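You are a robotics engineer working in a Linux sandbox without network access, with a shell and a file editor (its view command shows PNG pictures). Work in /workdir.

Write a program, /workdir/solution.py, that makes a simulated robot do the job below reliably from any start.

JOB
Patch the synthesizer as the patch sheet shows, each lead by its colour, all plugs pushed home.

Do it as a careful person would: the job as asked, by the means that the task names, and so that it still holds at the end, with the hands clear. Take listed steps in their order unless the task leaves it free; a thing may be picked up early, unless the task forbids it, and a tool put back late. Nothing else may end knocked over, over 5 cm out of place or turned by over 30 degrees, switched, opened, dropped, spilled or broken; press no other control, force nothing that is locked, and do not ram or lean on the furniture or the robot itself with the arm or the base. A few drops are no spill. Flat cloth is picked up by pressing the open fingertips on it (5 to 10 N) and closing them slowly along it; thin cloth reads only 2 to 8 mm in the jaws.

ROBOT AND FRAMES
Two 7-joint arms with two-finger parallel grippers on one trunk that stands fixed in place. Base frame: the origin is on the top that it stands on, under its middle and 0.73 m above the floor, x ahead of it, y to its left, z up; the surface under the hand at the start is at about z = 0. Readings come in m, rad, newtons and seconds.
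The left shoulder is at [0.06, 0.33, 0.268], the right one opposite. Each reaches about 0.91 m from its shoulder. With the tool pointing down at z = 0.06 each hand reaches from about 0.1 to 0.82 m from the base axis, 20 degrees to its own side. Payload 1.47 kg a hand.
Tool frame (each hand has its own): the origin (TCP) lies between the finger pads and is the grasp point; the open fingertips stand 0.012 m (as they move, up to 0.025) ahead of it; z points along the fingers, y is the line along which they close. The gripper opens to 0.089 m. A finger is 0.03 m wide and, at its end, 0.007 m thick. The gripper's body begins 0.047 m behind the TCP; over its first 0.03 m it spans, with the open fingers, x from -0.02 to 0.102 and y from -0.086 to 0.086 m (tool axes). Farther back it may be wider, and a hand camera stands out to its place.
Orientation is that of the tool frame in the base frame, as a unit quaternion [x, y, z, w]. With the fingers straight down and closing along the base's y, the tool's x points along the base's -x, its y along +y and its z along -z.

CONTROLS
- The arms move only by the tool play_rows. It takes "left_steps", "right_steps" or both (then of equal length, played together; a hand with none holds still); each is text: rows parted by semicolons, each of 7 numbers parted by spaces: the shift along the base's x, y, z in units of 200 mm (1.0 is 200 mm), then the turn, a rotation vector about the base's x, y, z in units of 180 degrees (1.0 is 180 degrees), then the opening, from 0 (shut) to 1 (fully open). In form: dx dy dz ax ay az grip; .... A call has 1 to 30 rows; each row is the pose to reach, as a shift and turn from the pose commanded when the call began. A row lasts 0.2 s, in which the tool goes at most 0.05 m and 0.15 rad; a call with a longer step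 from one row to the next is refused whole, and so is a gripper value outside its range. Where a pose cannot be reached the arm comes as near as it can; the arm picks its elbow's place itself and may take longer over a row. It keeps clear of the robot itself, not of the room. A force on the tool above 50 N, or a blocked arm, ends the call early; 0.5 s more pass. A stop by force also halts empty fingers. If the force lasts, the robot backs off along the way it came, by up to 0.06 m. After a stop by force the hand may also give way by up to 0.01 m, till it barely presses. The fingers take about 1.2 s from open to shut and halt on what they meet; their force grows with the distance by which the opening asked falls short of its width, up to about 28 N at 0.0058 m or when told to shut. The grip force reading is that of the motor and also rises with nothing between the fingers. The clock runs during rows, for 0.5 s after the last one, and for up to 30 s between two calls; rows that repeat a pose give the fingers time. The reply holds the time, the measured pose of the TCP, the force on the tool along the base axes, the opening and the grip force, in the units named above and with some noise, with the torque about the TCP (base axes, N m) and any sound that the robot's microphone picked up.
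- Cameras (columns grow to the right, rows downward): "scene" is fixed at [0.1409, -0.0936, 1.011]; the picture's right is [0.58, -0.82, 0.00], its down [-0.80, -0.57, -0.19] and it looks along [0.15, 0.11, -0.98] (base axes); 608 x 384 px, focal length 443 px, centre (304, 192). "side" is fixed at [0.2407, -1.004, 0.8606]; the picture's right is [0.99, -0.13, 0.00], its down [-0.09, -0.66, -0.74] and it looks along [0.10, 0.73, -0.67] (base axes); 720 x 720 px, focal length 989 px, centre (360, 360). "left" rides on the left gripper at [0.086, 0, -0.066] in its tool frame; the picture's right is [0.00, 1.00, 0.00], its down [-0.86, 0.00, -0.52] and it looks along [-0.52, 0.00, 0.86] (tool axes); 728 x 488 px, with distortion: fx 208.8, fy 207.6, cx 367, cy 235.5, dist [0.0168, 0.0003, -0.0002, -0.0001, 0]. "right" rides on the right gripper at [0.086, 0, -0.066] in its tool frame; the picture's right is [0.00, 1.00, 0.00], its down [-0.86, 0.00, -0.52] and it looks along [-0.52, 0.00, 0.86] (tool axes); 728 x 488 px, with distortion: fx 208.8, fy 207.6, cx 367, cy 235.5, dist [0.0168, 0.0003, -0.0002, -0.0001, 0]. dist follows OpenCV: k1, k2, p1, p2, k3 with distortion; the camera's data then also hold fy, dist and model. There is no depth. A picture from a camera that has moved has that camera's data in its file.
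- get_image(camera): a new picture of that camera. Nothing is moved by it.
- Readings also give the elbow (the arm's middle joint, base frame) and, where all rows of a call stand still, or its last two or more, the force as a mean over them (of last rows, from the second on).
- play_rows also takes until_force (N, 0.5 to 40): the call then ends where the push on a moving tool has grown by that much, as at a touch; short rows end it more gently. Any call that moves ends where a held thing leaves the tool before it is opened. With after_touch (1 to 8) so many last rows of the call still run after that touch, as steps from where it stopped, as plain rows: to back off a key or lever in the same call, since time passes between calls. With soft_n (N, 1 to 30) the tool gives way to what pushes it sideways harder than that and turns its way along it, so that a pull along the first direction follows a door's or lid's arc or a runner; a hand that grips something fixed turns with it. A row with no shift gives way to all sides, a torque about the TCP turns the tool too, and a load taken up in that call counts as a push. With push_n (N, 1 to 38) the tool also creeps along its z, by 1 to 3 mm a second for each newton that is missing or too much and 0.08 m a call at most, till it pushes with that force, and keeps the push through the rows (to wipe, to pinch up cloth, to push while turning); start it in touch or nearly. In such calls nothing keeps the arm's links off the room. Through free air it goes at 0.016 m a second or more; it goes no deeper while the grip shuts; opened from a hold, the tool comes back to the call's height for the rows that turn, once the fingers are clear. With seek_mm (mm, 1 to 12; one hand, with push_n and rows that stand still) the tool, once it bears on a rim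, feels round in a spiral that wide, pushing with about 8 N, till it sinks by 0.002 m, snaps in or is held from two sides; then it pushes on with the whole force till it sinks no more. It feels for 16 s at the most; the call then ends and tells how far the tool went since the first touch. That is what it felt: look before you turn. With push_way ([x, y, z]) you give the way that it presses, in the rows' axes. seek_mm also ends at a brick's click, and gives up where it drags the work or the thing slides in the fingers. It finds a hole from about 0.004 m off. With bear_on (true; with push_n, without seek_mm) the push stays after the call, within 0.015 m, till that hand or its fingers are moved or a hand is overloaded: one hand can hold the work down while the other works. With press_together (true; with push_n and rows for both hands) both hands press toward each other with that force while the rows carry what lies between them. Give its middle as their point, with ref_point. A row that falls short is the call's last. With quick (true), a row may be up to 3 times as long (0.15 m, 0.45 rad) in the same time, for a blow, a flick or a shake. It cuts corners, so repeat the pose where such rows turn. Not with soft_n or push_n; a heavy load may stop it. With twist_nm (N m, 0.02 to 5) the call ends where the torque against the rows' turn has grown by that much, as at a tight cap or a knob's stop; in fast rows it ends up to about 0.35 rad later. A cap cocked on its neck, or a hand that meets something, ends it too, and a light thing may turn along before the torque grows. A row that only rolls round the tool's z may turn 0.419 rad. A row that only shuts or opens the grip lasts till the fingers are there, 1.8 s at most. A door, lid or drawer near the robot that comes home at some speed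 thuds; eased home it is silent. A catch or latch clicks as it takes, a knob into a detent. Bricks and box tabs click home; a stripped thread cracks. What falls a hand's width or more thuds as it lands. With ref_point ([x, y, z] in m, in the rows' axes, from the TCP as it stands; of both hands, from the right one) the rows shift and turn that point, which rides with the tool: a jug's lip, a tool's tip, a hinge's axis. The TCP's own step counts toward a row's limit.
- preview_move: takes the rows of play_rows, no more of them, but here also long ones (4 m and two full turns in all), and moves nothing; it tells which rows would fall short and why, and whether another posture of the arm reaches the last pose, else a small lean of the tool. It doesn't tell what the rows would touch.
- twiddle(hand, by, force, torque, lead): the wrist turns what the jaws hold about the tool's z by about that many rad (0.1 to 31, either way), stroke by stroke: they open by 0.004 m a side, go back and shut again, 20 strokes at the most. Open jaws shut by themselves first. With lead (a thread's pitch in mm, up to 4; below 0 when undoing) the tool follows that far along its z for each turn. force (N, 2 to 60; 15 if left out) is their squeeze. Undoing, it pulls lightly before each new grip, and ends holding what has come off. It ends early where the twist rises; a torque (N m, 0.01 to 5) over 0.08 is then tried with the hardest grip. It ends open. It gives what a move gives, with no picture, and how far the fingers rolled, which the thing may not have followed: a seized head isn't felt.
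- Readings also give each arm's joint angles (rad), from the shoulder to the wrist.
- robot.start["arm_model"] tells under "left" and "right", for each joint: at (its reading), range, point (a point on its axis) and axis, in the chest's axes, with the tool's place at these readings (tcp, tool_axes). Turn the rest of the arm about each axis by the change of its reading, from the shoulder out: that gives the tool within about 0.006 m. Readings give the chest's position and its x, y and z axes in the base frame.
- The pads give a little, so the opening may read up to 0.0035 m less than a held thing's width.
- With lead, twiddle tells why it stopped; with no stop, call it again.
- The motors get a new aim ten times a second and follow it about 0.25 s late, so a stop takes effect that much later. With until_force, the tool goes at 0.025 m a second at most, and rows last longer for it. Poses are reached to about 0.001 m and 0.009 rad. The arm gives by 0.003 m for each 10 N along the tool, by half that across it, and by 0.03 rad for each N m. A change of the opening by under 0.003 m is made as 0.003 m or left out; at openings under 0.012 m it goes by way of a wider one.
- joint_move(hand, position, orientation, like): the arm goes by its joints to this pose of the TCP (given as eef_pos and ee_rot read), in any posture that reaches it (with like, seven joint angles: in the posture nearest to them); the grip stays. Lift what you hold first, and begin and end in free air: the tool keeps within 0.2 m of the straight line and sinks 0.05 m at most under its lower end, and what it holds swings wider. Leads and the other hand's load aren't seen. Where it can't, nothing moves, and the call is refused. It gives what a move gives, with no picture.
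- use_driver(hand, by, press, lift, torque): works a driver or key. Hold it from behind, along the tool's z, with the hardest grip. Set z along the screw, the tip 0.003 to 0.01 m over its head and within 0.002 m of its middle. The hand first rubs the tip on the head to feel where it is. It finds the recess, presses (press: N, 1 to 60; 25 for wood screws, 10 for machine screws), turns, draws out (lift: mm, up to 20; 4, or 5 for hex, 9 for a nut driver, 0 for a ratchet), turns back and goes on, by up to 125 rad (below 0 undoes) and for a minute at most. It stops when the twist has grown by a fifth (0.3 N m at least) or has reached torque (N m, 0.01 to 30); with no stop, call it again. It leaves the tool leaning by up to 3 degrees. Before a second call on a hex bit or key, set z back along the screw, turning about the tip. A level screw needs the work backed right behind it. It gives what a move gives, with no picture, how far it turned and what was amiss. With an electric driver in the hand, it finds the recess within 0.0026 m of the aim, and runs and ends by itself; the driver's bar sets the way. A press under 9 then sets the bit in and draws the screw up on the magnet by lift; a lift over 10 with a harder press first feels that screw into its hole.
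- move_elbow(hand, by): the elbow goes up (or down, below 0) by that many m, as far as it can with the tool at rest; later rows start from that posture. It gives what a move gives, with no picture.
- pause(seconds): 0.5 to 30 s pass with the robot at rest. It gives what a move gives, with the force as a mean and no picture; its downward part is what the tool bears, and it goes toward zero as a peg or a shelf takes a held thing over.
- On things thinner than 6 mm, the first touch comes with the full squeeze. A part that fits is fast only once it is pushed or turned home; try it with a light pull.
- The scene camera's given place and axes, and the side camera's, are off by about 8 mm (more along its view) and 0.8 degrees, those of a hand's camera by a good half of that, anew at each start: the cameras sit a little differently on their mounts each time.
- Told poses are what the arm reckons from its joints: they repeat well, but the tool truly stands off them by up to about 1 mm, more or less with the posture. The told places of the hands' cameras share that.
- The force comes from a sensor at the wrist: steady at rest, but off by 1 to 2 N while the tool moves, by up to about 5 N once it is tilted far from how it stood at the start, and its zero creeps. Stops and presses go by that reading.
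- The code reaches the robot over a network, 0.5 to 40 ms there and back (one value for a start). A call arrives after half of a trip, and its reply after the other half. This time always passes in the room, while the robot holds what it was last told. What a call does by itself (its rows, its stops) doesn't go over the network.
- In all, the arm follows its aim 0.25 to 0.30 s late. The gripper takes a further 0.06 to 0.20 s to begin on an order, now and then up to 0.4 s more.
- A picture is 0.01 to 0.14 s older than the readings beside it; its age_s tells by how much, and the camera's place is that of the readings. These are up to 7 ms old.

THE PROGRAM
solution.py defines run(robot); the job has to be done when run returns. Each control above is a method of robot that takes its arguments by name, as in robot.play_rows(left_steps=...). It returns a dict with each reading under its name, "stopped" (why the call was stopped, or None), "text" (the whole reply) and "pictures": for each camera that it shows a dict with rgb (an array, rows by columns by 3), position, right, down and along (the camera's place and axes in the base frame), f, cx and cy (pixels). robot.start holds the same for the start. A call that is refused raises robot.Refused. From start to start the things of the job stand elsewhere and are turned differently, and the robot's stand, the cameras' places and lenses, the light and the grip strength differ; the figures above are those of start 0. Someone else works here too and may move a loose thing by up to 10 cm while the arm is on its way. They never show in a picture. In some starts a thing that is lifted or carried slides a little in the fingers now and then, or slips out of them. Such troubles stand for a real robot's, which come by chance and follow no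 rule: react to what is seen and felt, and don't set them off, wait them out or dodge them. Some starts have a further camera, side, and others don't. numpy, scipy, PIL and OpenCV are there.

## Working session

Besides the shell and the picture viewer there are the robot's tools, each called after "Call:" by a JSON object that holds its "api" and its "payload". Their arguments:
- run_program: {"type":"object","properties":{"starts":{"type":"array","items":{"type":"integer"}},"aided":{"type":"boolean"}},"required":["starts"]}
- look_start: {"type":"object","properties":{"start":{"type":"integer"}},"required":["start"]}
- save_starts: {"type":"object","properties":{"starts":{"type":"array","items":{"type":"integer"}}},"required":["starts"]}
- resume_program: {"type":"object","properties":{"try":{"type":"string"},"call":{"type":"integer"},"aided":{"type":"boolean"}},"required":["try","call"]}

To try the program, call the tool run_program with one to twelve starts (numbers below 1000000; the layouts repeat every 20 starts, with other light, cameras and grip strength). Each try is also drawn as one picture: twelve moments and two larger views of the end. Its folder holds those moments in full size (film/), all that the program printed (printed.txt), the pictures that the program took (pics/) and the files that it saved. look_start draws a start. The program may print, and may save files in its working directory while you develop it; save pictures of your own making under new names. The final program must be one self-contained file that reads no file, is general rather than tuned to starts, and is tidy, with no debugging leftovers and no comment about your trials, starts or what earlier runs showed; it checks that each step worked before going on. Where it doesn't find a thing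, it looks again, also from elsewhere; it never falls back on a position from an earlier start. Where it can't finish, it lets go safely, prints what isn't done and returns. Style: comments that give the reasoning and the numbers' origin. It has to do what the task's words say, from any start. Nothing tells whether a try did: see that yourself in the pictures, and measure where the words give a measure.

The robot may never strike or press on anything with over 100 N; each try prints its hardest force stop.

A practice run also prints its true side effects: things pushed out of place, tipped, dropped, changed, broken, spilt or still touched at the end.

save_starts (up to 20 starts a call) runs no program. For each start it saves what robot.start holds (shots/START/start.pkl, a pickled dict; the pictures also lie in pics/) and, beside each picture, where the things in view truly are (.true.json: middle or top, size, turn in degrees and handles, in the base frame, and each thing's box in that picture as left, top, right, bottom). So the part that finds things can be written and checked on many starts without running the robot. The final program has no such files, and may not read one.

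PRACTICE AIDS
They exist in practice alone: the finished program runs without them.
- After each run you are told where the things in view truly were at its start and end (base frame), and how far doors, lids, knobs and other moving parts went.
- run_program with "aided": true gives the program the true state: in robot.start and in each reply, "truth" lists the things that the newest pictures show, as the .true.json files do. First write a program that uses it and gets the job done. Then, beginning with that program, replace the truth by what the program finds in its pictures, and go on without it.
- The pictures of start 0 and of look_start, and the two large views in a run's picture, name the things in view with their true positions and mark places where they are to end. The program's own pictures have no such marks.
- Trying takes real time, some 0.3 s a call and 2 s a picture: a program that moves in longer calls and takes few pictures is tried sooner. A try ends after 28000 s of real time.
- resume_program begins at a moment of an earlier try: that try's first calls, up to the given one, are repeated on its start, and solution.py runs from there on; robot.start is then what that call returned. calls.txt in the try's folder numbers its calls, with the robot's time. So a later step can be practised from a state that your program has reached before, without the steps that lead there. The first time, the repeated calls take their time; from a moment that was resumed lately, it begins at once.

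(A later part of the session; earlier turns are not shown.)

```bash
cd /workdir && wc -l src/*.py && cat src/a_head.py src/b_see.py
```

```text
   139 src/a_head.py
   396 src/b_see.py
   644 src/c_move.py
   901 src/d_job.py
  2080 total
"""Patch a desktop synthesizer as its patch sheet shows.

The hand cameras find the panel, calibrate themselves on its jack rings and read the sheet.
A lead's first plug is taken by its barrel with the hand leaning over the cord, so that it can be
stood upright over its jack. A plug that lies too awkwardly for that, as the second one mostly
does, is taken as it lies; the other hand then holds its pin while the fingers swing in line
with it. The tip feels for the jack, and the plug is pushed until it is heard to snap home.
At the end the cameras check that every plug stands in its jack at the height of home.

Lengths are in metres, forces in newtons, and angles in degrees except for the joints'.
"""
import contextlib
import functools
import itertools
from collections import namedtuple

import cv2
import numpy as np
from scipy.optimize import least_squares
from scipy.spatial.transform import Rotation

X, Y, Z = np.eye(3)
RANDOM = np.random.default_rng(0)
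DOWN = np.diag([-1.0, 1.0, -1.0])  # the tool's axes with the fingers straight down

# The things, as measured in rectified pictures. The synthesizer's frame has its origin on the
# bench under the middle of the case, with x away from the robot and y to the left.
BOARD_Z, PANEL_Z = 0.009, 0.0665
BOARD = ((-0.160, -0.370, -0.1), (0.160, 0.370, BOARD_Z))
DOORPOST = (-0.256, 0.5, 0)  # where the wall at the bench's left end gives way to a doorway
ROOM_DEPTH = 0.62            # from there to the framed boards on the wall behind the bench
CASE = ((-0.098, -0.164, -0.1), (0.098, 0.164, PANEL_Z))
CHEEKS = (((-0.098, 0.150, -0.1), (0.098, 0.164, 0.070)),
          ((-0.098, -0.164, -0.1), (0.098, -0.150, 0.070)))
KNOBS = ((0.036, -0.137, 0.0), (0.060, 0.137, 0.081))
ROWS = {"OUT": -0.006, "IN": -0.061}
JACKS = {(row, column): np.array([x, 0.125 - 0.05 * column, PANEL_Z])
         for row, x in ROWS.items() for column in range(6)}
RING = (0.0040, 0.0086)  # inner and outer radius of the bright ring round a jack

# The sheet leans back by 60 degrees and draws the six modules in the panel's own order.
SHEET_WIDTH, SHEET_LENGTH, SHEET_LEAN = 0.42, 0.304, 60
SHEET_PITCH, SHEET_ROWS, SHEET_HEADER = 0.0645, {"OUT": 0.1746, "IN": 0.124}, 0.254

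# A plug, along its axis from the middle of its coloured barrel toward the tip.
TAIL, SHOULDER, COLLAR, TIP = -0.0305, -0.0165, 0.0185, 0.0485
BARREL_RADIUS, PIN_RADIUS = 0.0075, 0.0032
HOME_Z = PANEL_Z + COLLAR  # the barrel's middle once the collar is down on the jack
# Most cords of seated plugs arch up to 0.17 m, but between two plugs a loop can stand 0.28 m high.
OVER_PLUGS, OVER_CORDS, OVER_LOOPS = 0.125, 0.195, 0.285
# How far apart a lead's two tails may be taken: its 0.42 m, less the bends round the fingers.
LEASH = 0.32
TUG = 3.5  # over the force reading's noise in motion, and a third of what drags the synthesizer

# Each lead's hue with its tolerance, and the saturation that tells it from the most similar
# things near by (the wall and the board's rim for yellow, the bench mat for green). In the
# hand's shadow the light is warmer, which takes green down to a hue of about 104.
COLOURS = {"red": (358, 14, 0.47), "yellow": (49, 11, 0.54),
           "green": (126, 31, 0.42), "blue": (226, 24, 0.40)}

Plug = namedtuple("Plug", "centre axis")  # the barrel's middle, and the way the tip points
Pose = namedtuple("Pose", "at axes")      # a frame's origin and its axes as columns

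# A hand camera's nominal place in its tool frame (right, down and along as columns).
CAMERA = Pose(np.array([0.086, 0, -0.066]),
              np.array([[0, 1, 0], [-0.856, 0, -0.517], [-0.517, 0, 0.856]]).T)


class Trouble(Exception):
    """A step did not work; the caller may look again and retry."""


class Refusal(Trouble):
    """The robot would not make a move, and has stayed where it was."""


def unit(v):
    return v / np.linalg.norm(v, axis=-1, keepdims=True)


def turn(axis, degrees):
    return Rotation.from_rotvec(np.radians(degrees) * unit(np.asarray(axis, float))).as_matrix()


def angle_between(a, b):
    return np.degrees(np.arccos(np.clip(np.sum(unit(a) * unit(b), axis=-1), -1, 1)))


def turn_between(a, b):
    """The rotation vector (rad) that takes the axes a to the axes b."""
    return Rotation.from_matrix(b @ a.T).as_rotvec()


def to_world(frame, points):
    return np.asarray(points) @ frame.axes.T + frame.at


def to_frame(frame, points):
    return (np.asarray(points) - frame.at) @ frame.axes


def box_corners(box):
    return np.array(list(itertools.product(*zip(*box))))


def box_distance(points, box):
    low, high = np.array(box)
    beyond = np.maximum(low - points, points - high)
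    return np.linalg.norm(np.maximum(beyond, 0), axis=-1) + np.minimum(beyond.max(axis=-1), 0)


def segment_distance(points, a, b):
    share = np.clip((points - a) @ (b - a) / np.sum((b - a) ** 2), 0, 1)
    return np.linalg.norm(points - a - share[..., None] * (b - a), axis=-1)


def plug_points(plug, start=TAIL, end=TIP):
    return plug.centre + np.linspace(start, end, 10)[:, None] * plug.axis


def gripper_boxes(opening):
    """The gripper's outline in the tool frame, measured in side views; the fingertips first."""
    w = opening / 2
    finger = [((-0.0155, w, 0.012), (0.0155, w + 0.007, 0.025)),
              ((-0.0155, w, -0.018), (0.0155, w + 0.0135, 0.012)),
              ((-0.012, w, -0.030), (0.012, w + 0.022, -0.018)),
              ((-0.012, w, -0.038), (0.012, w + 0.036, -0.030)),
              ((-0.012, w, -0.075), (0.012, w + 0.050, -0.038))]
    boxes = []
    for (x0, y0, z0), (x1, y1, z1) in finger:
        boxes += [((x0, y0, z0), (x1, y1, z1)), ((x0, -y1, z0), (x1, -y0, z1))]
    return boxes + [((-0.026, -0.040, -0.075), (0.026, 0.040, -0.050)),   # palm
                    ((-0.038, -0.052, -0.158), (0.038, 0.052, -0.075)),   # body
                    ((-0.038, -0.038, -0.200), (0.038, 0.038, -0.158)),   # flange
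                    ((-0.057, -0.017, -0.122), (-0.035, 0.017, -0.084)),  # box on the body
                    ((0.035, -0.013, -0.130), (0.085, 0.013, -0.090)),    # camera bracket
                    ((0.076, -0.013, -0.100), (0.108, 0.013, -0.068))]    # camera


# ---------------------------------------------------------------------------------- seeing

class Camera:
    """What has been learnt about a hand's camera."""

    def __init__(self):
        self.mount = np.zeros(6)  # shift and turn (rad) from its told place, in its own axes
        self.gains = np.ones(3)   # white balance


class View:
    """A hand camera's picture, with the geometry that is needed to measure in it."""

    def __init__(self, picture, camera, grippers):
        """grippers: the pose and the opening of each hand, which may hide things."""
        self.picture, self.camera, self.grippers = picture, camera, grippers
        self.rgb = picture["rgb"].astype(np.float32)
        self.grey = self.rgb.mean(axis=2)
        self.height, self.width = self.grey.shape
        self.focal = np.array([picture["f"], picture["fy"]])
        self.middle = np.array([picture["cx"], picture["cy"]])
        self.masks = {}
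        self.place(camera.mount)
        self.covered = self.gripper_mask()

    def place(self, mount):
        told = np.column_stack([self.picture[k] for k in ("right", "down", "along")])
        self.at = self.picture["position"] + told @ mount[:3]
        self.axes = told @ Rotation.from_rotvec(mount[3:]).as_matrix()

    def project(self, points):
        """Pixel and depth of each point."""
        local = to_frame(self, points)
        depth = local[..., 2]
        x, y = (np.clip(local[..., i] / np.maximum(depth, 1e-3), -8, 8) for i in (0, 1))
        k1, k2, p1, p2, k3 = self.picture["dist"]
        r2 = x * x + y * y
        radial = 1 + r2 * (k1 + r2 * (k2 + r2 * k3))
        bent = np.stack([x * radial + 2 * p1 * x * y + p2 * (r2 + 2 * x * x),
                         y * radial + 2 * p2 * x * y + p1 * (r2 + 2 * y * y)], axis=-1)
        return self.middle + self.focal * bent, depth

    def rays(self, pixels):
        scaled = ((np.asarray(pixels) - self.middle) / self.focal).reshape(-1, 1, 2)
        flat = cv2.undistortPoints(scaled, np.eye(3), np.asarray(self.picture["dist"]))[:, 0]
        return unit(np.column_stack([flat, np.ones(len(flat))])) @ self.axes.T

    def lookup(self, image, points, outside=0):
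        """The image's value at the pixel nearest to each point."""
        pixels, depth = self.project(points)
        u, v = np.moveaxis(np.rint(pixels).astype(int), -1, 0)
        inside = (depth > 0.02) & (u >= 0) & (u < self.width) & (v >= 0) & (v < self.height)
        values = image[np.where(inside, v, 0), np.where(inside, u, 0)]
        return np.where(inside if image.ndim == 2 else inside[..., None], values, outside)

    def rectify(self, image, frame, xs, ys, z):
        """The image as it falls on a level plane: rows along the frame's x, columns along y."""
        grid = np.stack(np.broadcast_arrays(xs[:, None], ys[None], z), axis=-1)
        pixels = self.project(to_world(frame, grid))[0].astype(np.float32)
        return cv2.remap(image, pixels[..., 0], pixels[..., 1], cv2.INTER_LINEAR)

    def gripper_mask(self):
        mask = np.zeros(self.grey.shape, np.uint8)
        mask[390:] = 1  # the camera's own gripper body fills the last rows
        for pose, opening in self.grippers:
            for box in gripper_boxes(opening):
                pixels, depth = self.project(to_world(pose, box_corners(box)))
                if depth.min() > 0.03:
                    cv2.fillConvexPoly(mask, cv2.convexHull(np.rint(pixels).astype(np.int32)), 1)
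        return cv2.dilate(mask, np.ones((5, 5), np.uint8)) > 0

    def shows(self, points):
        return ~self.lookup(self.covered, points, True)

    def mask(self, colour):
        """How much of each pixel has a lead's colour, from 0 to 1."""
        if colour not in self.masks:
            rgb = cv2.GaussianBlur(self.rgb * self.camera.gains.astype(np.float32), (0, 0), 0.6)
            hue, saturation, value = cv2.split(cv2.cvtColor(rgb, cv2.COLOR_RGB2HSV))
            saturation *= value / (value + 6)  # grain alone gives dark pixels a colour
            for name, (own, tolerance, least) in COLOURS.items():
                off = np.abs((hue - own + 180) % 360 - 180)
                self.masks[name] = (np.clip((tolerance - off) / 6 + 0.5, 0, 1)
                                    * np.clip((saturation - least) / 0.2 + 0.5, 0, 1))
        return self.masks[colour]


def balance_white(view, synth):
    """The board is a neutral grey, and the median passes over what lies on it."""
    spots = np.array([(x, y, BOARD_Z) for x in np.arange(-0.145, 0.15, 0.005)
                      for y in np.arange(-0.35, 0.35, 0.005) if x < -0.125 or abs(y) > 0.24])
    spots = to_world(synth, spots)
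    spots = spots[view.shows(spots)]
    if len(spots) < 100:
        raise Trouble("too little of the board is in view")
    grey = np.median(view.lookup(view.rgb, spots), axis=0)
    view.camera.gains = grey.mean() / grey


def ring_scores(image, step):
    """Normalised correlation of a rectified picture with a jack's ring."""
    reach = int(0.0115 / step)
    r = np.hypot(*np.mgrid[-reach:reach + 1, -reach:reach + 1]) * step
    window = (r < 0.0115).astype(np.float32)
    window /= window.sum()
    ring = np.clip(np.minimum(r - RING[0], RING[1] - r) / 0.001 + 0.5, 0, 1)
    ring -= np.sum(ring * window)
    ring /= np.sqrt(np.sum(ring ** 2 * window))
    spread = cv2.filter2D(image ** 2, -1, window) - cv2.filter2D(image, -1, window) ** 2
    # The floor under the spread keeps the grain on a plain surface from scoring.
    return cv2.filter2D(image, -1, ring * window) / np.sqrt(np.maximum(spread, 0) + 9)


def find_panel(view, jacks):
    """Search the whole picture for these jacks' rings: the mean score, and the frame."""
    step = 0.0015
    xs, ys = np.arange(0.0, 0.7, step), np.arange(-0.5, 0.5, step)
    flat = view.rectify(view.grey, Pose(np.zeros(3), np.eye(3)), xs, ys, PANEL_Z)
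    # The blur and widening allow for a camera that is not yet calibrated.
    scores = cv2.dilate(np.maximum(ring_scores(flat, step), 0), np.ones((3, 3), np.uint8))
    scores = cv2.GaussianBlur(scores, (0, 0), 0.7)
    best = (0.0, None)
    for yaw in np.arange(-45, 46, 1.5):
        axes = turn(Z, yaw)
        shifts = [np.rint((axes @ JACKS[jack])[:2] / step).astype(int) for jack in jacks]
        total = sum(np.roll(scores, -shift, axis=(0, 1)) for shift in shifts) / len(jacks)
        i, j = np.unravel_index(total.argmax(), total.shape)
        if total[i, j] > best[0]:
            best = (total[i, j], Pose(np.array([xs[i], ys[j], 0.0]), axes))
    return best


def find_rings(view, synth, jacks, reach):
    """The pixels at the middle of those jacks' rings that show clearly near their places."""
    step, found = 0.0005, {}
    border = int(0.012 / step)
    span = np.arange(-reach - border * step, reach + border * step, step)
    for jack in jacks:
        x, y, z = JACKS[jack]
        rim = [(x + dx, y + dy, z) for dx in (-0.008, 0.008) for dy in (-0.008, 0.008)]
        if not view.shows(to_world(synth, rim)).all():
            continue
        scores = ring_scores(view.rectify(view.grey, synth, x + span, y + span, z), step)
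        inner = scores[border:-border, border:-border]
        i, j = np.unravel_index(inner.argmax(), inner.shape)
        if inner[i, j] > 0.72 and 0 < i < len(inner) - 1 and 0 < j < len(inner) - 1:
            fine = [0.5 * (a - c) / (a - 2 * b + c)
                    for a, b, c in (inner[i - 1:i + 2, j], inner[i, j - 1:j + 2])]
            dx, dy = span[[i + border, j + border]] + step * np.array(fine)
            found[jack] = view.project(to_world(synth, (x + dx, y + dy, z)))[0]
    return found


def fit_panel(sightings, synth, cameras=()):
    """Fit the synthesizer's frame, and these cameras' mounts, to (view, rings) pairs."""
    # The cameras sit about 4 mm and half a degree off their told places.
    expected = np.array([0.004] * 3 + [0.008] * 3)

    def apply(values):
        for camera, mount in zip(cameras, values[3:].reshape(-1, 6)):
            camera.mount = mount * expected
        for view, _ in sightings:
            if view.camera in cameras:
                view.place(view.camera.mount)
        return Pose(synth.at + 0.001 * np.array([*values[:2], 0]), turn(Z, values[2]) @ synth.axes)

    def misses(values):
        frame = apply(values)
        pixels = [view.project(to_world(frame, [JACKS[jack] for jack in rings]))[0]
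                  - list(rings.values()) for view, rings in sightings if rings]
        return np.concatenate([np.concatenate(pixels).ravel() / 0.5, values[3:]])

    first = np.concatenate([np.zeros(3)] + [camera.mount / expected for camera in cameras])
    fit = least_squares(misses, first, loss="soft_l1")
    return apply(fit.x), 0.5 * np.median(np.abs(fit.fun))


def sheet_points(across, up):
    """Points on the paper in the sheet's frame, which lies at the middle of its lower edge."""
    across, up = np.broadcast_arrays(across, up)
    lean = np.radians(SHEET_LEAN)
    return np.stack([up * np.cos(lean), across, up * np.sin(lean)], axis=-1)


def read_sheet(view, synth):
    """The sheet's frame and, for each colour, the two jacks that the sheet draws in it."""
    across = np.array([(2.5 - column) * SHEET_PITCH for _, column in JACKS])
    up = np.array([SHEET_ROWS[row] for row, _ in JACKS])
    rgb = view.rgb * view.camera.gains.astype(np.float32)
    darkest = cv2.GaussianBlur(rgb.min(axis=2), (0, 0), 1.2)
    ink = 1 - darkest / (cv2.dilate(darkest, np.ones((25, 25), np.uint8)) + 1)
    ink[view.covered] = 0

    def inked(places, axes, dy, dup):
        return view.lookup(ink, places[:, None] + sheet_points(across + dy, up + dup) @ axes.T)

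    def search(middle, yaws, reach, step):
        """Every jack is drawn as a dot with bare paper beside it, below the header strip."""
        span = np.arange(-reach, reach + step / 2, step)
        places = middle + np.array(list(itertools.product(span, span, [0])))
        best = (-np.inf, None, None)
        for yaw in yaws:
            axes = turn(Z, yaw)
            dots = sum(inked(places, axes, dy, dup) for dy, dup in
                       ((0.004, 0), (-0.004, 0), (0, 0.004), (0, -0.004))) / 4
            paper = sum(inked(places, axes, dy, dup) for dy, dup in
                        ((0.017, 0), (-0.017, 0), (0.006, -0.014), (-0.006, -0.014))) / 4
            header = inked(places, axes, 0.026, SHEET_HEADER - up)
            scores = np.minimum(dots - paper, 0.5).mean(axis=1) + 0.2 * header.mean(axis=1)
            if scores.max() > best[0]:
                best = (scores.max(), places[scores.argmax()], yaw)
        return best[1:]

    # The sheet stands somewhere behind the board.
    place, yaw = search(to_world(synth, 0.24 * X), range(-24, 25, 4), 0.16, 0.005)
    place, yaw = search(place, yaw + np.arange(-3, 4), 0.008, 0.001)
    sheet = Pose(place, turn(Z, yaw))

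    disc = np.array([(dy, dup) for dy in np.linspace(-0.006, 0.006, 7)
                     for dup in np.linspace(-0.005, 0.005, 7)])
    spots = to_world(sheet, sheet_points(across[:, None] + disc[:, 0], up[:, None] + disc[:, 1]))
    if not view.shows(spots).all():
        raise Trouble("part of the sheet is hidden")
    patch = {}
    for colour in COLOURS:
        filled = view.lookup(view.mask(colour), spots).mean(axis=1)
        patch[colour] = [jack for jack, share in zip(JACKS, filled) if share > 0.55]
        if sorted(row for row, _ in patch[colour]) != ["IN", "OUT"]:
            raise Trouble(f"the sheet's {colour} lead is not clear")
    return sheet, patch


def plug_outline(eye, rays, centres, axes):
    """For each plug and ray: how far the ray passes outside the plug's coloured part, and
    where along the plug it passes."""
    offsets = centres - eye
    cos = axes @ rays.T
    sin = np.sqrt(np.maximum(1 - cos ** 2, 1e-4))
    across = np.abs(np.cross(axes, offsets) @ rays.T) / sin
    along = (cos * (offsets @ rays.T) - np.sum(offsets * axes, axis=1)[:, None]) / sin ** 2

    def cylinder(start, end, radius):
        cap = np.sqrt(np.maximum(radius ** 2 - across ** 2, 0)) * np.abs(cos)
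        return np.maximum(across - radius, np.maximum(start - along, along - end) * sin - cap)

    sleeve = np.interp(along, (TAIL, SHOULDER), (0.0028, 0.0043))
    coloured = np.minimum(cylinder(SHOULDER, -SHOULDER, BARREL_RADIUS),
                          cylinder(TAIL - 0.004, SHOULDER, sleeve))
    metal = np.minimum(cylinder(-SHOULDER, COLLAR, 0.006), cylinder(COLLAR, TIP, PIN_RADIUS))
    return np.where(cos < 0, np.maximum(coloured, -metal), coloured), along


def behind_case(synth, eye, points):
    """Whether the synthesizer stands between the eye and each point."""
    start = to_frame(synth, eye)
    way = to_frame(synth, points) - start
    case = np.array(CASE) + [[-0.003, -0.003, 0], [0.003, 0.003, 0.005]]  # with cheeks and doubt
    ends = (case[:, None] - start) / np.where(way == 0, 1e-9, way)
    enter, leave = ends.min(axis=0).max(axis=-1), ends.max(axis=0).min(axis=-1)
    return (enter < leave) & (enter < 1) & (leave > 0)


class Evidence:
    """The pixels of one view round a point, to compare with the outline of a plug."""

    def __init__(self, view, colour, synth, centre):
        self.eye = view.at
        self.range = np.linalg.norm(centre - view.at)
        pixels = view.project(centre + box_corners(((-0.03,) * 3, (0.03,) * 3)))[0]
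        low = np.maximum(pixels.min(axis=0).astype(int), 0)
        high = np.minimum(pixels.max(axis=0).astype(int), (view.width, view.height))
        stride = 2 if self.range < 0.14 else 1
        u, v = (a.ravel() for a in np.meshgrid(*map(np.arange, low, high, (stride, stride))))
        self.pixel = self.range / view.focal[0]
        self.rays = view.rays(np.column_stack([u, v])) if len(u) else np.zeros((0, 3))
        self.seen = view.mask(colour)[v, u]
        # Where something else may be in front, the lack of colour tells nothing.
        others = sum(view.mask(other)[v, u] for other in COLOURS if other != colour)
        self.hidden = (view.covered[v, u] | (others > 0.3)
                       | behind_case(synth, view.at, view.at + self.rays * (self.range - 0.01)))
        self.keep(np.linalg.norm(np.cross(self.rays, centre - view.at), axis=1) < 0.038)

    def keep(self, chosen):
        self.rays, self.seen, self.hidden = self.rays[chosen], self.seen[chosen], self.hidden[chosen]

    def outline(self, plug):
        return (a[0] for a in plug_outline(self.eye, self.rays, plug.centre[None], plug.axis[None]))

    def misses(self, outside, blur):
        """The colour that the outline predicts, less the colour seen."""
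        miss = 0.5 - 0.5 * np.tanh(outside / blur) - self.seen
        return np.where(self.hidden, np.minimum(miss, 0), miss)

    def match(self, plug):
        """The share of the plug in plain view, and how well the colour fills just that outline."""
        outside, along = self.outline(plug)
        inside = outside < -0.6 * self.pixel
        border = (outside > self.pixel) & (outside < self.pixel + 0.004) & (along > TAIL)
        plain = inside & (~self.hidden | (self.seen > 0.5))
        if plain.sum() < 8 or not border.any():
            return 0.0, 0.0
        return plain.sum() / inside.sum(), self.seen[plain].mean() - self.seen[border].mean()


def fit_plug(views, colour, synth, plug):
    """Refine a plug's pose on its outline in the views. Gives the pose and each view's match."""
    first = plug
    # One view cannot tell depth, so there the plug keeps its height and its slope.
    stiffness = np.array([1, 1, 1 if len(views) > 1 else 400])
    for blur in (0.0022, 0.0):
        evidence = [Evidence(view, colour, synth, plug.centre) for view in views]
        for item in evidence:
            outside, along = item.outline(plug)
            item.keep((outside < 0.005 + 2 * blur) & (along > TAIL))
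        base, sideways = plug, np.linalg.svd(plug.axis[None])[2][1:]

        def moved(values):
            return Plug(base.centre + 0.001 * values[:3],
                        unit(base.axis + 0.05 * values[3:5] @ sideways))

        def misses(values):
            trial = moved(values)
            # A threshold makes an outline a little too wide or narrow: one value for each view.
            parts = [item.misses(next(item.outline(trial)) + 0.5 * item.pixel * bias,
                                 max(blur, item.pixel)) for item, bias in zip(evidence, values[5:])]
            return np.concatenate(parts + [0.3 * values[5:],
                                           25 * stiffness * (trial.centre - first.centre),
                                           0.7 * stiffness * (trial.axis - first.axis)])

        plug = moved(least_squares(misses, np.zeros(5 + len(views)), loss="soft_l1", f_scale=0.3,
                                   ftol=1e-4, max_nfev=25).x)
    return plug, np.array([Evidence(view, colour, synth, plug.centre).match(plug) for view in views])


def is_plug(matches, views_needed=2):
    """Whether enough views show the plug plainly, and none that could see it speaks against it."""
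    plain = matches[matches[:, 0] > 0.35, 1]
    return len(plain) >= views_needed and plain.min() > 0.42 and plain.mean() > 0.58


def guess_plug(views, colour, synth, point):
    """The pose near a point whose outline best fills the colour, from all directions."""
    count = np.arange(160)
    z, spin = 1 - (count + 0.5) / 80, count * np.pi * (3 - np.sqrt(5))  # an even spiral
    ways = np.column_stack([np.sqrt(1 - z * z) * np.cos(spin), np.sqrt(1 - z * z) * np.sin(spin), z])
    axes = np.tile(ways, (5, 1))
    centres = point + axes * np.repeat(np.linspace(-0.010, 0.010, 5), len(ways))[:, None]
    costs = np.zeros(len(axes))
    for view in views:
        item = Evidence(view, colour, synth, point)
        item.keep(slice(None, None, len(item.rays) // 700 + 1))
        if len(item.rays):
            outside = plug_outline(item.eye, item.rays, centres, axes)[0]
            costs += np.mean(item.misses(outside, 0.002) ** 2, axis=1)
    return Plug(centres[costs.argmin()], axes[costs.argmin()])


def find_plugs(views, colour, synth, wanted):
    """The plugs of a colour that two or more views agree on, at the places that wanted allows."""
    # A barrel is three times as thick as its cord: it lies where every view shows thick colour.
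    thickness = []
    for view in views:
        solid = cv2.morphologyEx((view.mask(colour) > 0.5).astype(np.uint8), cv2.MORPH_CLOSE,
                                 np.ones((3, 3), np.uint8))
        thickness.append(cv2.distanceTransform(solid, cv2.DIST_L2, 5))
    candidates = []
    for view, thick in zip(views, thickness):
        smooth = cv2.GaussianBlur(thick, (0, 0), 1.5)
        v, u = np.nonzero((smooth == cv2.dilate(smooth, np.ones((11, 11), np.uint8))) & (thick > 2.5))
        for ray in view.rays(np.column_stack([u, v])) if len(u) else ():
            points = view.at + ray * np.arange(0.08, 0.6, 0.002)[:, None]
            points = points[wanted(points)]
            radii = np.array([other.lookup(image, points) * other.project(points)[1] / other.focal[0]
                              for other, image in zip(views, thickness)])
            score = np.sort(np.where(radii < 0.013, np.minimum(radii, BARREL_RADIUS), 0), axis=0)
            if len(points) and score[-2].max() > 0.004:
                best = (score[-2] + 0.5 * score.sum(axis=0)).argmax()
                candidates.append((score[-2, best], points[best]))
    found, tried = [], []
    for _, point in sorted(candidates, key=lambda candidate: -candidate[0]):
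        if len(tried) == 10 or any(np.linalg.norm(point - other) < 0.012 for other in tried):
            continue
        tried.append(point)
        plug, matches = fit_plug(views, colour, synth, guess_plug(views, colour, synth, point))
        if is_plug(matches) and wanted(plug.centre[None])[0]:
            found.append((np.sum(matches[:, 0] * matches[:, 1]), plug))
    plugs = []
    for _, plug in sorted(found, key=lambda entry: -entry[0]):
        # Lines of sight to two different plugs also cross: a blob can serve only one plug.
        sights = [(view.at, view.at + unit(plug.centre - view.at)) for view in views]
        if not any(segment_distance(plug_points(other, SHOULDER, COLLAR), *sight).min() < 0.006
                   for other in plugs for sight in sights):
            plugs.append(plug)
    return plugs
```

```bash
cd /workdir && cat src/c_move.py | head -420
```

```text
# ---------------------------------------------------------------------------------- moving

@functools.lru_cache(maxsize=None)
def gripper_points(opening):
    """Points over the gripper's outline; the first 16 are the corners of the fingertips."""
    boxes = gripper_boxes(opening)
    points = [box_corners(box) for box in boxes[:2]]
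    for box in boxes[2:]:
        ticks = [np.linspace(a, b, int(np.ceil((b - a) / 0.02)) + 1) for a, b in zip(*box)]
        grid = np.array(list(itertools.product(*ticks)))
        points.append(grid[box_distance(grid, box) > -1e-6])
    return np.concatenate(points)


def stack(poses):
    return Pose(np.array([pose.at for pose in poses]), np.array([pose.axes for pose in poses]))


def carry_points(tools, points):
    """Points given in the tool frame, for each of a stack of tool poses."""
    return tools.at[:, None] + points @ tools.axes.transpose(0, 2, 1)


def gaps(a, b):
    """The distance from each point of a to each point of b."""
    return np.linalg.norm(a[..., None, :] - b[..., None, :, :], axis=-1)


def blend(a, b, pivot=np.zeros(3)):
    """Poses after a and up to b, 25 mm or 0.15 rad apart; the tool's point pivot goes straight."""
    start, end, spin = to_world(a, pivot), to_world(b, pivot), turn_between(a.axes, b.axes)
    count = int(max(np.linalg.norm(end - start) / 0.025, np.linalg.norm(spin) / 0.15)) + 1
    poses = []
    for share in np.arange(1, count + 1) / count:
        axes = Rotation.from_rotvec(spin * share).as_matrix() @ a.axes
        poses.append(Pose(start + share * (end - start) - axes @ pivot, axes))
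    return poses


def through(marks):
    return [pose for a, b in zip(marks, marks[1:]) for pose in blend(a, b)]


def raised(pose, by):
    return Pose(pose.at + by * Z, pose.axes)


def shortfall(value, wanted):
    """0 where the value is as large as wanted, rising to 1 where it is nothing."""
    return np.maximum(1 - value / wanted, 0)


def heard(reading, sound):
    return any("heard" in line and sound in line for line in reading["text"].splitlines())


class Scene:
    """Where things are, and how much room they leave."""

    def __init__(self):
        self.synth = self.sheet = None
        self.seated = {}  # jack: colour
        self.loose = {}   # colour: plugs last seen lying about
        self.failed_grips = []  # where the fingertips were in the grips that came to nothing
        self.doorpost = np.array([0.1, 0.42, 0])  # until it is known, as near as the arm allows

    def jack(self, jack):
        return to_world(self.synth, JACKS[jack])

    def ground(self, points, margin=0):
        """The height of the highest surface within a margin of each point's plumb line."""
        local = to_frame(self.synth, points)[..., :2]
        height = np.zeros(local.shape[:-1])
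        for low, high in (BOARD, CASE, *CHEEKS):
            height[np.all((local + margin > low[:2]) & (local - margin < high[:2]), axis=-1)] = high[2]
        return height

    def room(self, points):
        """Each point's distance from the bench, the board, the synthesizer and the sheet."""
        if self.synth is None:
            return points[..., 2] - 0.2  # until it is seen, keep well over the work
        local = to_frame(self.synth, points)
        room = functools.reduce(np.minimum, (box_distance(local, box) for box in
                                             (BOARD, CASE, KNOBS, *CHEEKS)), points[..., 2])
        # Until the sheet is read, all the room behind the board may be taken by it.
        sheet = self.sheet or Pose(to_world(self.synth, 0.16 * X), self.synth.axes)
        paper = Pose(sheet.at, sheet.axes @ turn(Y, -SHEET_LEAN))
        half = SHEET_WIDTH / 2 if self.sheet else 0.5
        return np.minimum(room, box_distance(to_frame(paper, points),
                                             ((0, -half, -0.2), (SHEET_LENGTH, half, 0))))

    def side_room(self, points):
        """Distance from the walls, and from bounds in the doorway and past the bench's open end."""
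        x, y, _ = self.doorpost
        return np.min([box_distance(points, ((x, y, -1), (2, 2, 2))), x + ROOM_DEPTH - points[..., 0],
                       y + 0.12 - points[..., 1], points[..., 1] + 0.66], axis=0)

    @property
    def ceiling(self):
        """The height over all cords."""
        looped = len(set(self.seated.values())) < len(self.seated)
        return OVER_LOOPS if looped else OVER_CORDS

    def cord_room(self, points):
        """Distance from the space that the cords of seated plugs arch through."""
        if not self.seated:
            return np.full(points.shape[:-1], np.inf)
        local = to_frame(self.synth, points)
        wide = ((-0.2, -0.33, 0), (0.2, 0.33, OVER_CORDS - 0.015))
        tall = ((-0.15, -0.2, 0), (0.13, 0.2, self.ceiling - 0.015))
        return np.minimum(box_distance(local, wide), box_distance(local, tall))

    def plug_obstacles(self, but=None):
        """Points along the plugs that stand or lie about."""
        plugs = [Plug(self.jack(jack) + (HOME_Z - PANEL_Z) * Z, -Z) for jack in self.seated]
        plugs += [plug for plugs in self.loose.values() for plug in plugs if plug is not but]
        return np.concatenate([np.zeros((0, 3))] + [plug_points(plug) for plug in plugs])

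    def cord_stems(self):
        """Points along the seated plugs' cords, which rise straight for some 4 cm."""
        return np.array([self.jack(jack) + height * Z for jack in self.seated
                         for height in np.arange(0.055, 0.095, 0.008)]).reshape(-1, 3)

    def hand_room(self, tools, opening, but=None):
        """The least room round the gripper at each tool pose; its tips may touch the ground."""
        points = carry_points(tools, gripper_points(opening))
        room = self.room(points[:, 16:]).min(axis=1)
        if self.synth is None:
            return room
        plugs = gripper_distances(tools, opening, self.plug_obstacles(but)) - BARREL_RADIUS
        return np.minimum(room, plugs.min(axis=1, initial=np.inf))


def gripper_distances(tools, opening, points):
    """The distance of each point from the gripper, at each tool pose."""
    local = (points - tools.at[:, None]) @ tools.axes
    return functools.reduce(np.minimum, (box_distance(local, box) for box in gripper_boxes(opening)))


class Arm:
    """An arm's kinematics, for many postures at once. The third joint is the spare one."""

    SIX, SEVEN = [0, 1, 3, 4, 5, 6], list(range(7))  # the joints without and with the spare one
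    BENDS = np.linspace(-0.9, 0.9, 7)  # farther bends bring the shoulder near a singular posture
    # The arm's shape was carved from its silhouettes. Balls stand for the upper arm, the elbow (2),
    # the forearm's root (2) and tube (2), the wrist's side plate (2) and housing (2), and the hand.
    RADII = np.array([0.06, 0.055, 0.052, 0.052, 0.05, 0.05, 0.05, 0.048, 0.048, 0.048, 0.052,
                      0.055, 0.065, 0.04, 0.03])
    WRIST, FLANGE, PALM = 7, 11, 12  # their places among the balls
    BASE_RADIUS = 0.06
    # The side plates' rounded rims stand out past the balls: each one's hinge, its middle from
    # the wrist (along the forearm, along that hinge and across both), and its radius.
    RIMS = ((3, (-0.3425, 0.097, -0.0775), 0.048), (3, (-0.26, 0.097, 0), 0.048),
            (5, (-0.075, 0.07, 0), 0.039), (5, (0, 0.073, 0), 0.039))
    ROUNDING = 0.015

    def __init__(self, start, name):
        model = start["arm_model"][name]
        chest = Pose(np.array(start["chest position"]), np.array(start["chest axes"]).T)
        self.told = np.array(model["at"])
        self.low, self.high = np.array(model["range"]).T
        self.high[3] = 2.98  # folded farther, the elbow brings the arm too near itself
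        self.points = to_world(chest, model["point"])
        self.ways = unit(np.array(model["axis"]) @ chest.axes.T)
        self.tool = Pose(to_world(chest, model["tcp"]), Rotation.from_matrix(
            chest.axes @ np.array(model["tool_axes"]).T).as_matrix())
        self.crosses = np.array([np.cross(np.eye(3), way) for way in self.ways])
        self.sense = np.sign(self.ways[0, 2])  # one arm's rolling joints count the other way round
        self.side = 1 if name == "left" else -1

    def forward(self, joints):
        """The tool poses, and a point on each joint's axis and its direction."""
        angles = (np.atleast_2d(joints) - self.told)[..., None, None]
        turns = (np.eye(3) + np.sin(angles) * self.crosses
                 + (1 - np.cos(angles)) * (self.crosses @ self.crosses))
        axes, shift = np.tile(np.eye(3), (len(turns), 1, 1)), np.zeros((len(turns), 3))
        points, ways = np.empty((2, len(turns), 7, 3))
        for i in range(7):
            points[:, i], ways[:, i] = axes @ self.points[i] + shift, axes @ self.ways[i]
            axes = axes @ turns[:, i]
            shift = points[:, i] - axes @ self.points[i]
        return Pose(axes @ self.tool.at + shift, axes @ self.tool.axes), points, ways

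    def slack(self, joints):
        return np.minimum(joints - self.low, self.high - joints)

    def tool_at(self, joints):
        return Pose(*(part[0] for part in self.forward(joints)[0]))

    def jacobian(self, tools, points, ways, free=SIX):
        # Turns are weighted by 0.3 m, about the distance from the wrist to the fingertips.
        columns = np.concatenate([np.cross(ways, tools.at[:, None] - points), 0.3 * ways], axis=2)
        return columns[:, free].transpose(0, 2, 1)

    def solve(self, goals, joints, free=SIX):
        """The postures that reach the goals, from these seeds; NaN where none is found."""
        joints = np.array(joints, float)
        for _ in range(20):
            tools, points, ways = self.forward(joints)
            x, z = tools.axes[..., 0], tools.axes[..., 2]
            roll = np.arctan2(np.sum(z * np.cross(x, goals.axes[..., 0]), axis=1),
                              np.sum(x * goals.axes[..., 0], axis=1))
            spin = np.cross(z, goals.axes[..., 2]) + z * roll[:, None]
            error = np.concatenate([goals.at - tools.at, 0.3 * spin], axis=1)
            there = np.abs(error).max(axis=1) < 1e-4
            if there.all():
                break
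            jacobian = self.jacobian(tools, points, ways, free)
            across = jacobian.transpose(0, 2, 1)
            damped = across @ jacobian + 2e-5 * np.eye(len(free))
            step = np.linalg.solve(damped, across @ error[..., None])[..., 0]
            joints[:, free] += step / np.maximum(1, np.abs(step[:, :-1]).max(axis=1) / 0.4)[:, None]
        joints[~there] = np.nan
        return joints

    def bent(self, joints, bends):
        """Seeds for a posture's tool pose at other bends."""
        seeds = np.tile(joints, (len(bends), 1))
        seeds[:, 0] += seeds[:, 2] - bends
        seeds[:, 2] = bends
        return seeds

    def postures(self, goals):
        """For each goal, the elbow-up posture at each bend."""
        goals = Pose(*(np.repeat(part, len(self.BENDS), axis=0) for part in goals))
        wrist = goals.at - 0.247 * goals.axes[..., 2] - self.points[0]
        seeds = np.tile([0, 0.1, 0, 2.2, 0, 1.0, 0], (len(wrist), 1))
        seeds[:, 2] = np.resize(self.BENDS, len(wrist))
        seeds[:, 0] = np.arctan2(wrist[:, 1], wrist[:, 0]) * self.sense - seeds[:, 2]
        joints = self.solve(goals, seeds)
        joints[:, [4, 6]] = (joints[:, [4, 6]] + np.pi) % (2 * np.pi) - np.pi
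        return joints.reshape(-1, len(self.BENDS), 7)

    def balls(self, tools, points, ways):
        elbow, wrist, forearm = points[:, 3], points[:, 4], self.sense * ways[:, 4]
        hinge, wrist_hinge = ways[:, 3], ways[:, 5]
        root = wrist - 0.26 * forearm
        arm = [(points[:, 1] + elbow) / 2, elbow - 0.015 * hinge, elbow + 0.06 * hinge,
               root + 0.06 * hinge, root, root + 0.07 * forearm, root + 0.13 * forearm,
               wrist - 0.065 * forearm + 0.04 * wrist_hinge,
               wrist + 0.04 * wrist_hinge, wrist - 0.01 * wrist_hinge]
        hand = carry_points(tools, np.array([(0, 0, -0.24), (0, 0, -0.16), (0, 0, -0.07),
                                             (0, 0, -0.005), (0.09, 0, -0.09)]))
        return np.concatenate([np.stack(arm, axis=1), hand], axis=1)

    def rims(self, tools, points, ways):
        circle = np.array([turn(Y, angle) @ X for angle in range(0, 360, 45)])
        forearm, rims = self.sense * ways[:, 4], []
        for joint, middle, radius in self.RIMS:
            axes = np.stack([forearm, ways[:, joint], np.cross(forearm, ways[:, joint])], axis=-1)
            rims.append(carry_points(Pose(points[:, 4], axes), middle + (radius - self.ROUNDING) * circle))
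        return np.concatenate(rims, axis=1)

    def base(self, tools, points, ways):
        """Balls round the shoulder, its side plate and its pedestal."""
        shoulder, hinge = points[:, 1], ways[:, 1]
        return np.stack([shoulder + 0.01 * hinge, shoulder - 0.065 * hinge,
                         shoulder - 0.065 * hinge + 0.11 * self.sense * ways[:, 2],
                         shoulder - 0.11 * Z, shoulder - 0.2 * Z], axis=1)


class Hand:
    """Plans and makes one arm's moves. Long moves go by the joints, in short hops that have been
    checked, since the robot's own choice of elbow takes no heed of the room."""

    PARKED = np.array([0, -0.45, 0, 1.95, 0, 0.7, -2.3])  # at its own side, over the other's way

    def __init__(self, job, name):
        self.job, self.name, self.scene = job, name, job.scene
        self.arm, self.camera = Arm(job.reading, name), Camera()
        self.side = self.arm.side
        self.asked = self.width  # the opening last asked for
        self.held = None         # the plug in the fingers, in the tool frame
        self.span = 0.0          # the opening that was read on that plug
        self.parked, self.other = self.PARKED, None

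    def read(self, what):
        return np.array(self.job.reading[f"{self.name}_{what}"])

    @property
    def pose(self):
        return Pose(self.read("eef_pos"), Rotation.from_quat(self.read("ee_rot")).as_matrix())

    @property
    def joints(self):
        return self.read("joint angles")

    @property
    def width(self):
        return float(self.read("gripper_width"))

    @property
    def opening(self):
        return round(self.width, 3)

    @property
    def outline(self):
        """Points over the gripper and the plug that it holds, in the tool frame."""
        held = [] if self.held is None else [plug_points(self.held)]
        return np.concatenate([gripper_points(self.opening), *held])

    def wall_room(self, state):
        return np.hstack([self.scene.side_room(self.arm.balls(*state)) - Arm.RADII,
                          self.scene.side_room(self.arm.rims(*state)) - Arm.ROUNDING])

    def margins(self, joints, other=None):
        """For each posture, what is left of each thing that the arm needs, as a share of plenty.

        other: the other arm's posture for each, if it will not stand as it does now.
        """
        state = self.arm.forward(joints)
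        beside = self.other.arm.forward(self.other.joints if other is None else other)
        balls, radii = self.arm.balls(*state), Arm.RADII
        apart = gaps(balls, self.other.arm.balls(*beside)) - radii[:, None] - radii
        apart[:, Arm.PALM:, Arm.PALM:] = np.inf  # the grippers' outlines are checked instead
        own, others = (gaps(balls[:, Arm.WRIST:], base).min(axis=2) - radii[Arm.WRIST:] - Arm.BASE_RADIUS
                       for base in (self.arm.base(*state), self.other.arm.base(*beside)))
        work = (self.scene.room(balls) - radii)[:, :Arm.FLANGE]
        mast = np.linalg.norm(balls[..., :2], axis=-1) - radii
        agility = np.linalg.svd(self.arm.jacobian(*state), compute_uv=False)
        needs = ((self.wall_room(state), 0.012, 0.04), (work, 0.01, 0.05), (mast, 0.05, 0.09),
                 (own, 0.008, 0.04), (others, 0.028, 0.06), (apart.min(axis=2), 0.015, 0.055),
                 (self.arm.slack(joints), 0.03, 0.2), (agility, 0.015, 0.06))
        return np.column_stack([(value.min(axis=1) - least) / (plenty - least)
                                for value, least, plenty in needs])

    def costs(self, joints, other=None, start=None):
        """How awkward each posture is; infinite where it is not allowed.

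        From a start that is itself too tight, the arm may pass through others that are as tight.
        """
        shape, joints = joints.shape[:-1], joints.reshape(-1, 7)
        valid = np.isfinite(joints).all(axis=1)
        joints = np.where(valid[:, None], joints, self.PARKED)
        margins = self.margins(joints, other)
        least = 0 if start is None else np.minimum(self.margins(start[None], other) - 0.25, 0)
        costs = 2 * np.sum(shortfall(margins, 1) ** 2, axis=1) + 0.3 * np.abs(joints[:, 2])
        return np.where(valid & (margins > least).all(axis=1), costs, np.inf).reshape(shape)

    def best_postures(self, goals, other=None):
        joints = self.arm.postures(goals)
        costs = self.costs(joints, other if other is None or len(other) == 1
                           else np.repeat(other, len(Arm.BENDS), axis=0))
        return joints[np.arange(len(joints)), costs.argmin(axis=1)], costs.min(axis=1)

    def route(self, poses, start, other=None):
        """The easiest unbroken run of postures from start through the poses, and its cost."""
        seeds, layers = self.arm.bent(start, Arm.BENDS), []
        for pose in poses:
            layers.append(self.arm.solve(pose, seeds))
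            seeds = np.where(np.isfinite(layers[-1]), layers[-1], seeds)
        costs = self.costs(np.array(layers), other, start)
        costs[:-1] /= len(poses)  # the last posture counts as much as all on the way
        before, totals, choices = start[None], np.zeros(1), []
        for layer, cost in zip(layers, costs):
            jump = np.nan_to_num(np.abs(layer[:, None] - before).max(axis=2), nan=9)
            options = totals + np.where(jump < 0.7, 0.5 * jump ** 2, np.inf)
            choices.append(options.argmin(axis=1))
            before, totals = layer, options.min(axis=1) + cost
        lane, path = totals.argmin(), []
        for layer, choice in zip(layers[::-1], choices[::-1]):
            path.append(layer[lane])
            lane = choice[lane]
        return np.array(path[::-1]), totals.min()

    def swing(self, start, end):
        """Postures straight between two, if they keep the hand clear of everything."""
        path = np.linspace(start, end, int(np.abs(end - start).max() / 0.1) + 2)[1:]
        tools = self.arm.forward(path)[0]
        cords = self.scene.cord_room(carry_points(tools, self.outline))
        apart = gripper_distances(tools, self.opening, to_world(self.other.pose, self.other.outline))
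        clear = ((cords.min(axis=1) > 0) & (apart.min(axis=1) > 0.02)
                 & (self.scene.hand_room(tools, self.opening) > 0.02))
        # Leaving a tight place is allowed, but not coming into another.
        if clear.argmax() < 4 and clear[clear.argmax():].all():
            return path if np.isfinite(self.costs(path, start=start)).all() else None
        return None

    def way_to(self, goal, tries=0):
        """Postures that lead to a goal: straight, by the parking place, or by random stops."""
        path = self.swing(self.joints, goal)
        if path is not None:
            return path
        stops = [self.parked, self.parked * (1, 1, 1, 1, 1, 1, 0)]
        for share in np.linspace(0.1, 0.7, tries):
            stray = RANDOM.normal(0, 0.25, 7) + RANDOM.normal(0, 0.3) * np.array([-1, 0, 1, 0, 0, 0, 0])
            stops.append(self.joints + share * (goal - self.joints) + stray)
        reached = [self.joints[None]]
        for stop in stops:
            nearest = np.argmin([np.abs(path[-1] - stop)[:6].max() for path in reached])
            for path in (reached[i] for i in sorted({0, nearest})):
                leg = self.swing(path[-1], stop)
                if leg is not None:
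                    reached.append(np.concatenate([path, leg]))
                    rest = self.swing(stop, goal)
                    if rest is not None:
                        return np.concatenate([reached[-1][1:], rest])
                    break
        return None

    def follow(self, path, stray=0.008):
        """Go through a run of postures, in hops from which the run strays but little."""
        path = np.vstack([self.joints, path])
        places = self.arm.forward(path)[0].at
        done = 0
        while done < len(path) - 1:
            hop = done + 1
            while hop < len(path) - 1 and np.abs(path[hop + 1] - path[done]).max() < 0.9:
                straight = np.linspace(path[done], path[hop + 1], 30)
                strays = places[done:hop + 2, None] - self.arm.forward(straight)[0].at
                if (np.linalg.norm(strays, axis=2).min(axis=1).max() > stray
                        or np.isinf(self.costs(straight[2::3], start=path[done])).any()):
                    break
                hop += 1
            self.hop(self.arm.tool_at(path[hop]), path[hop])
            done = hop

    def hop(self, pose, joints):
        self.job.call("joint_move", hand=self.name, position=pose.at.tolist(),
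                      orientation=Rotation.from_matrix(pose.axes).as_quat().tolist(),
```

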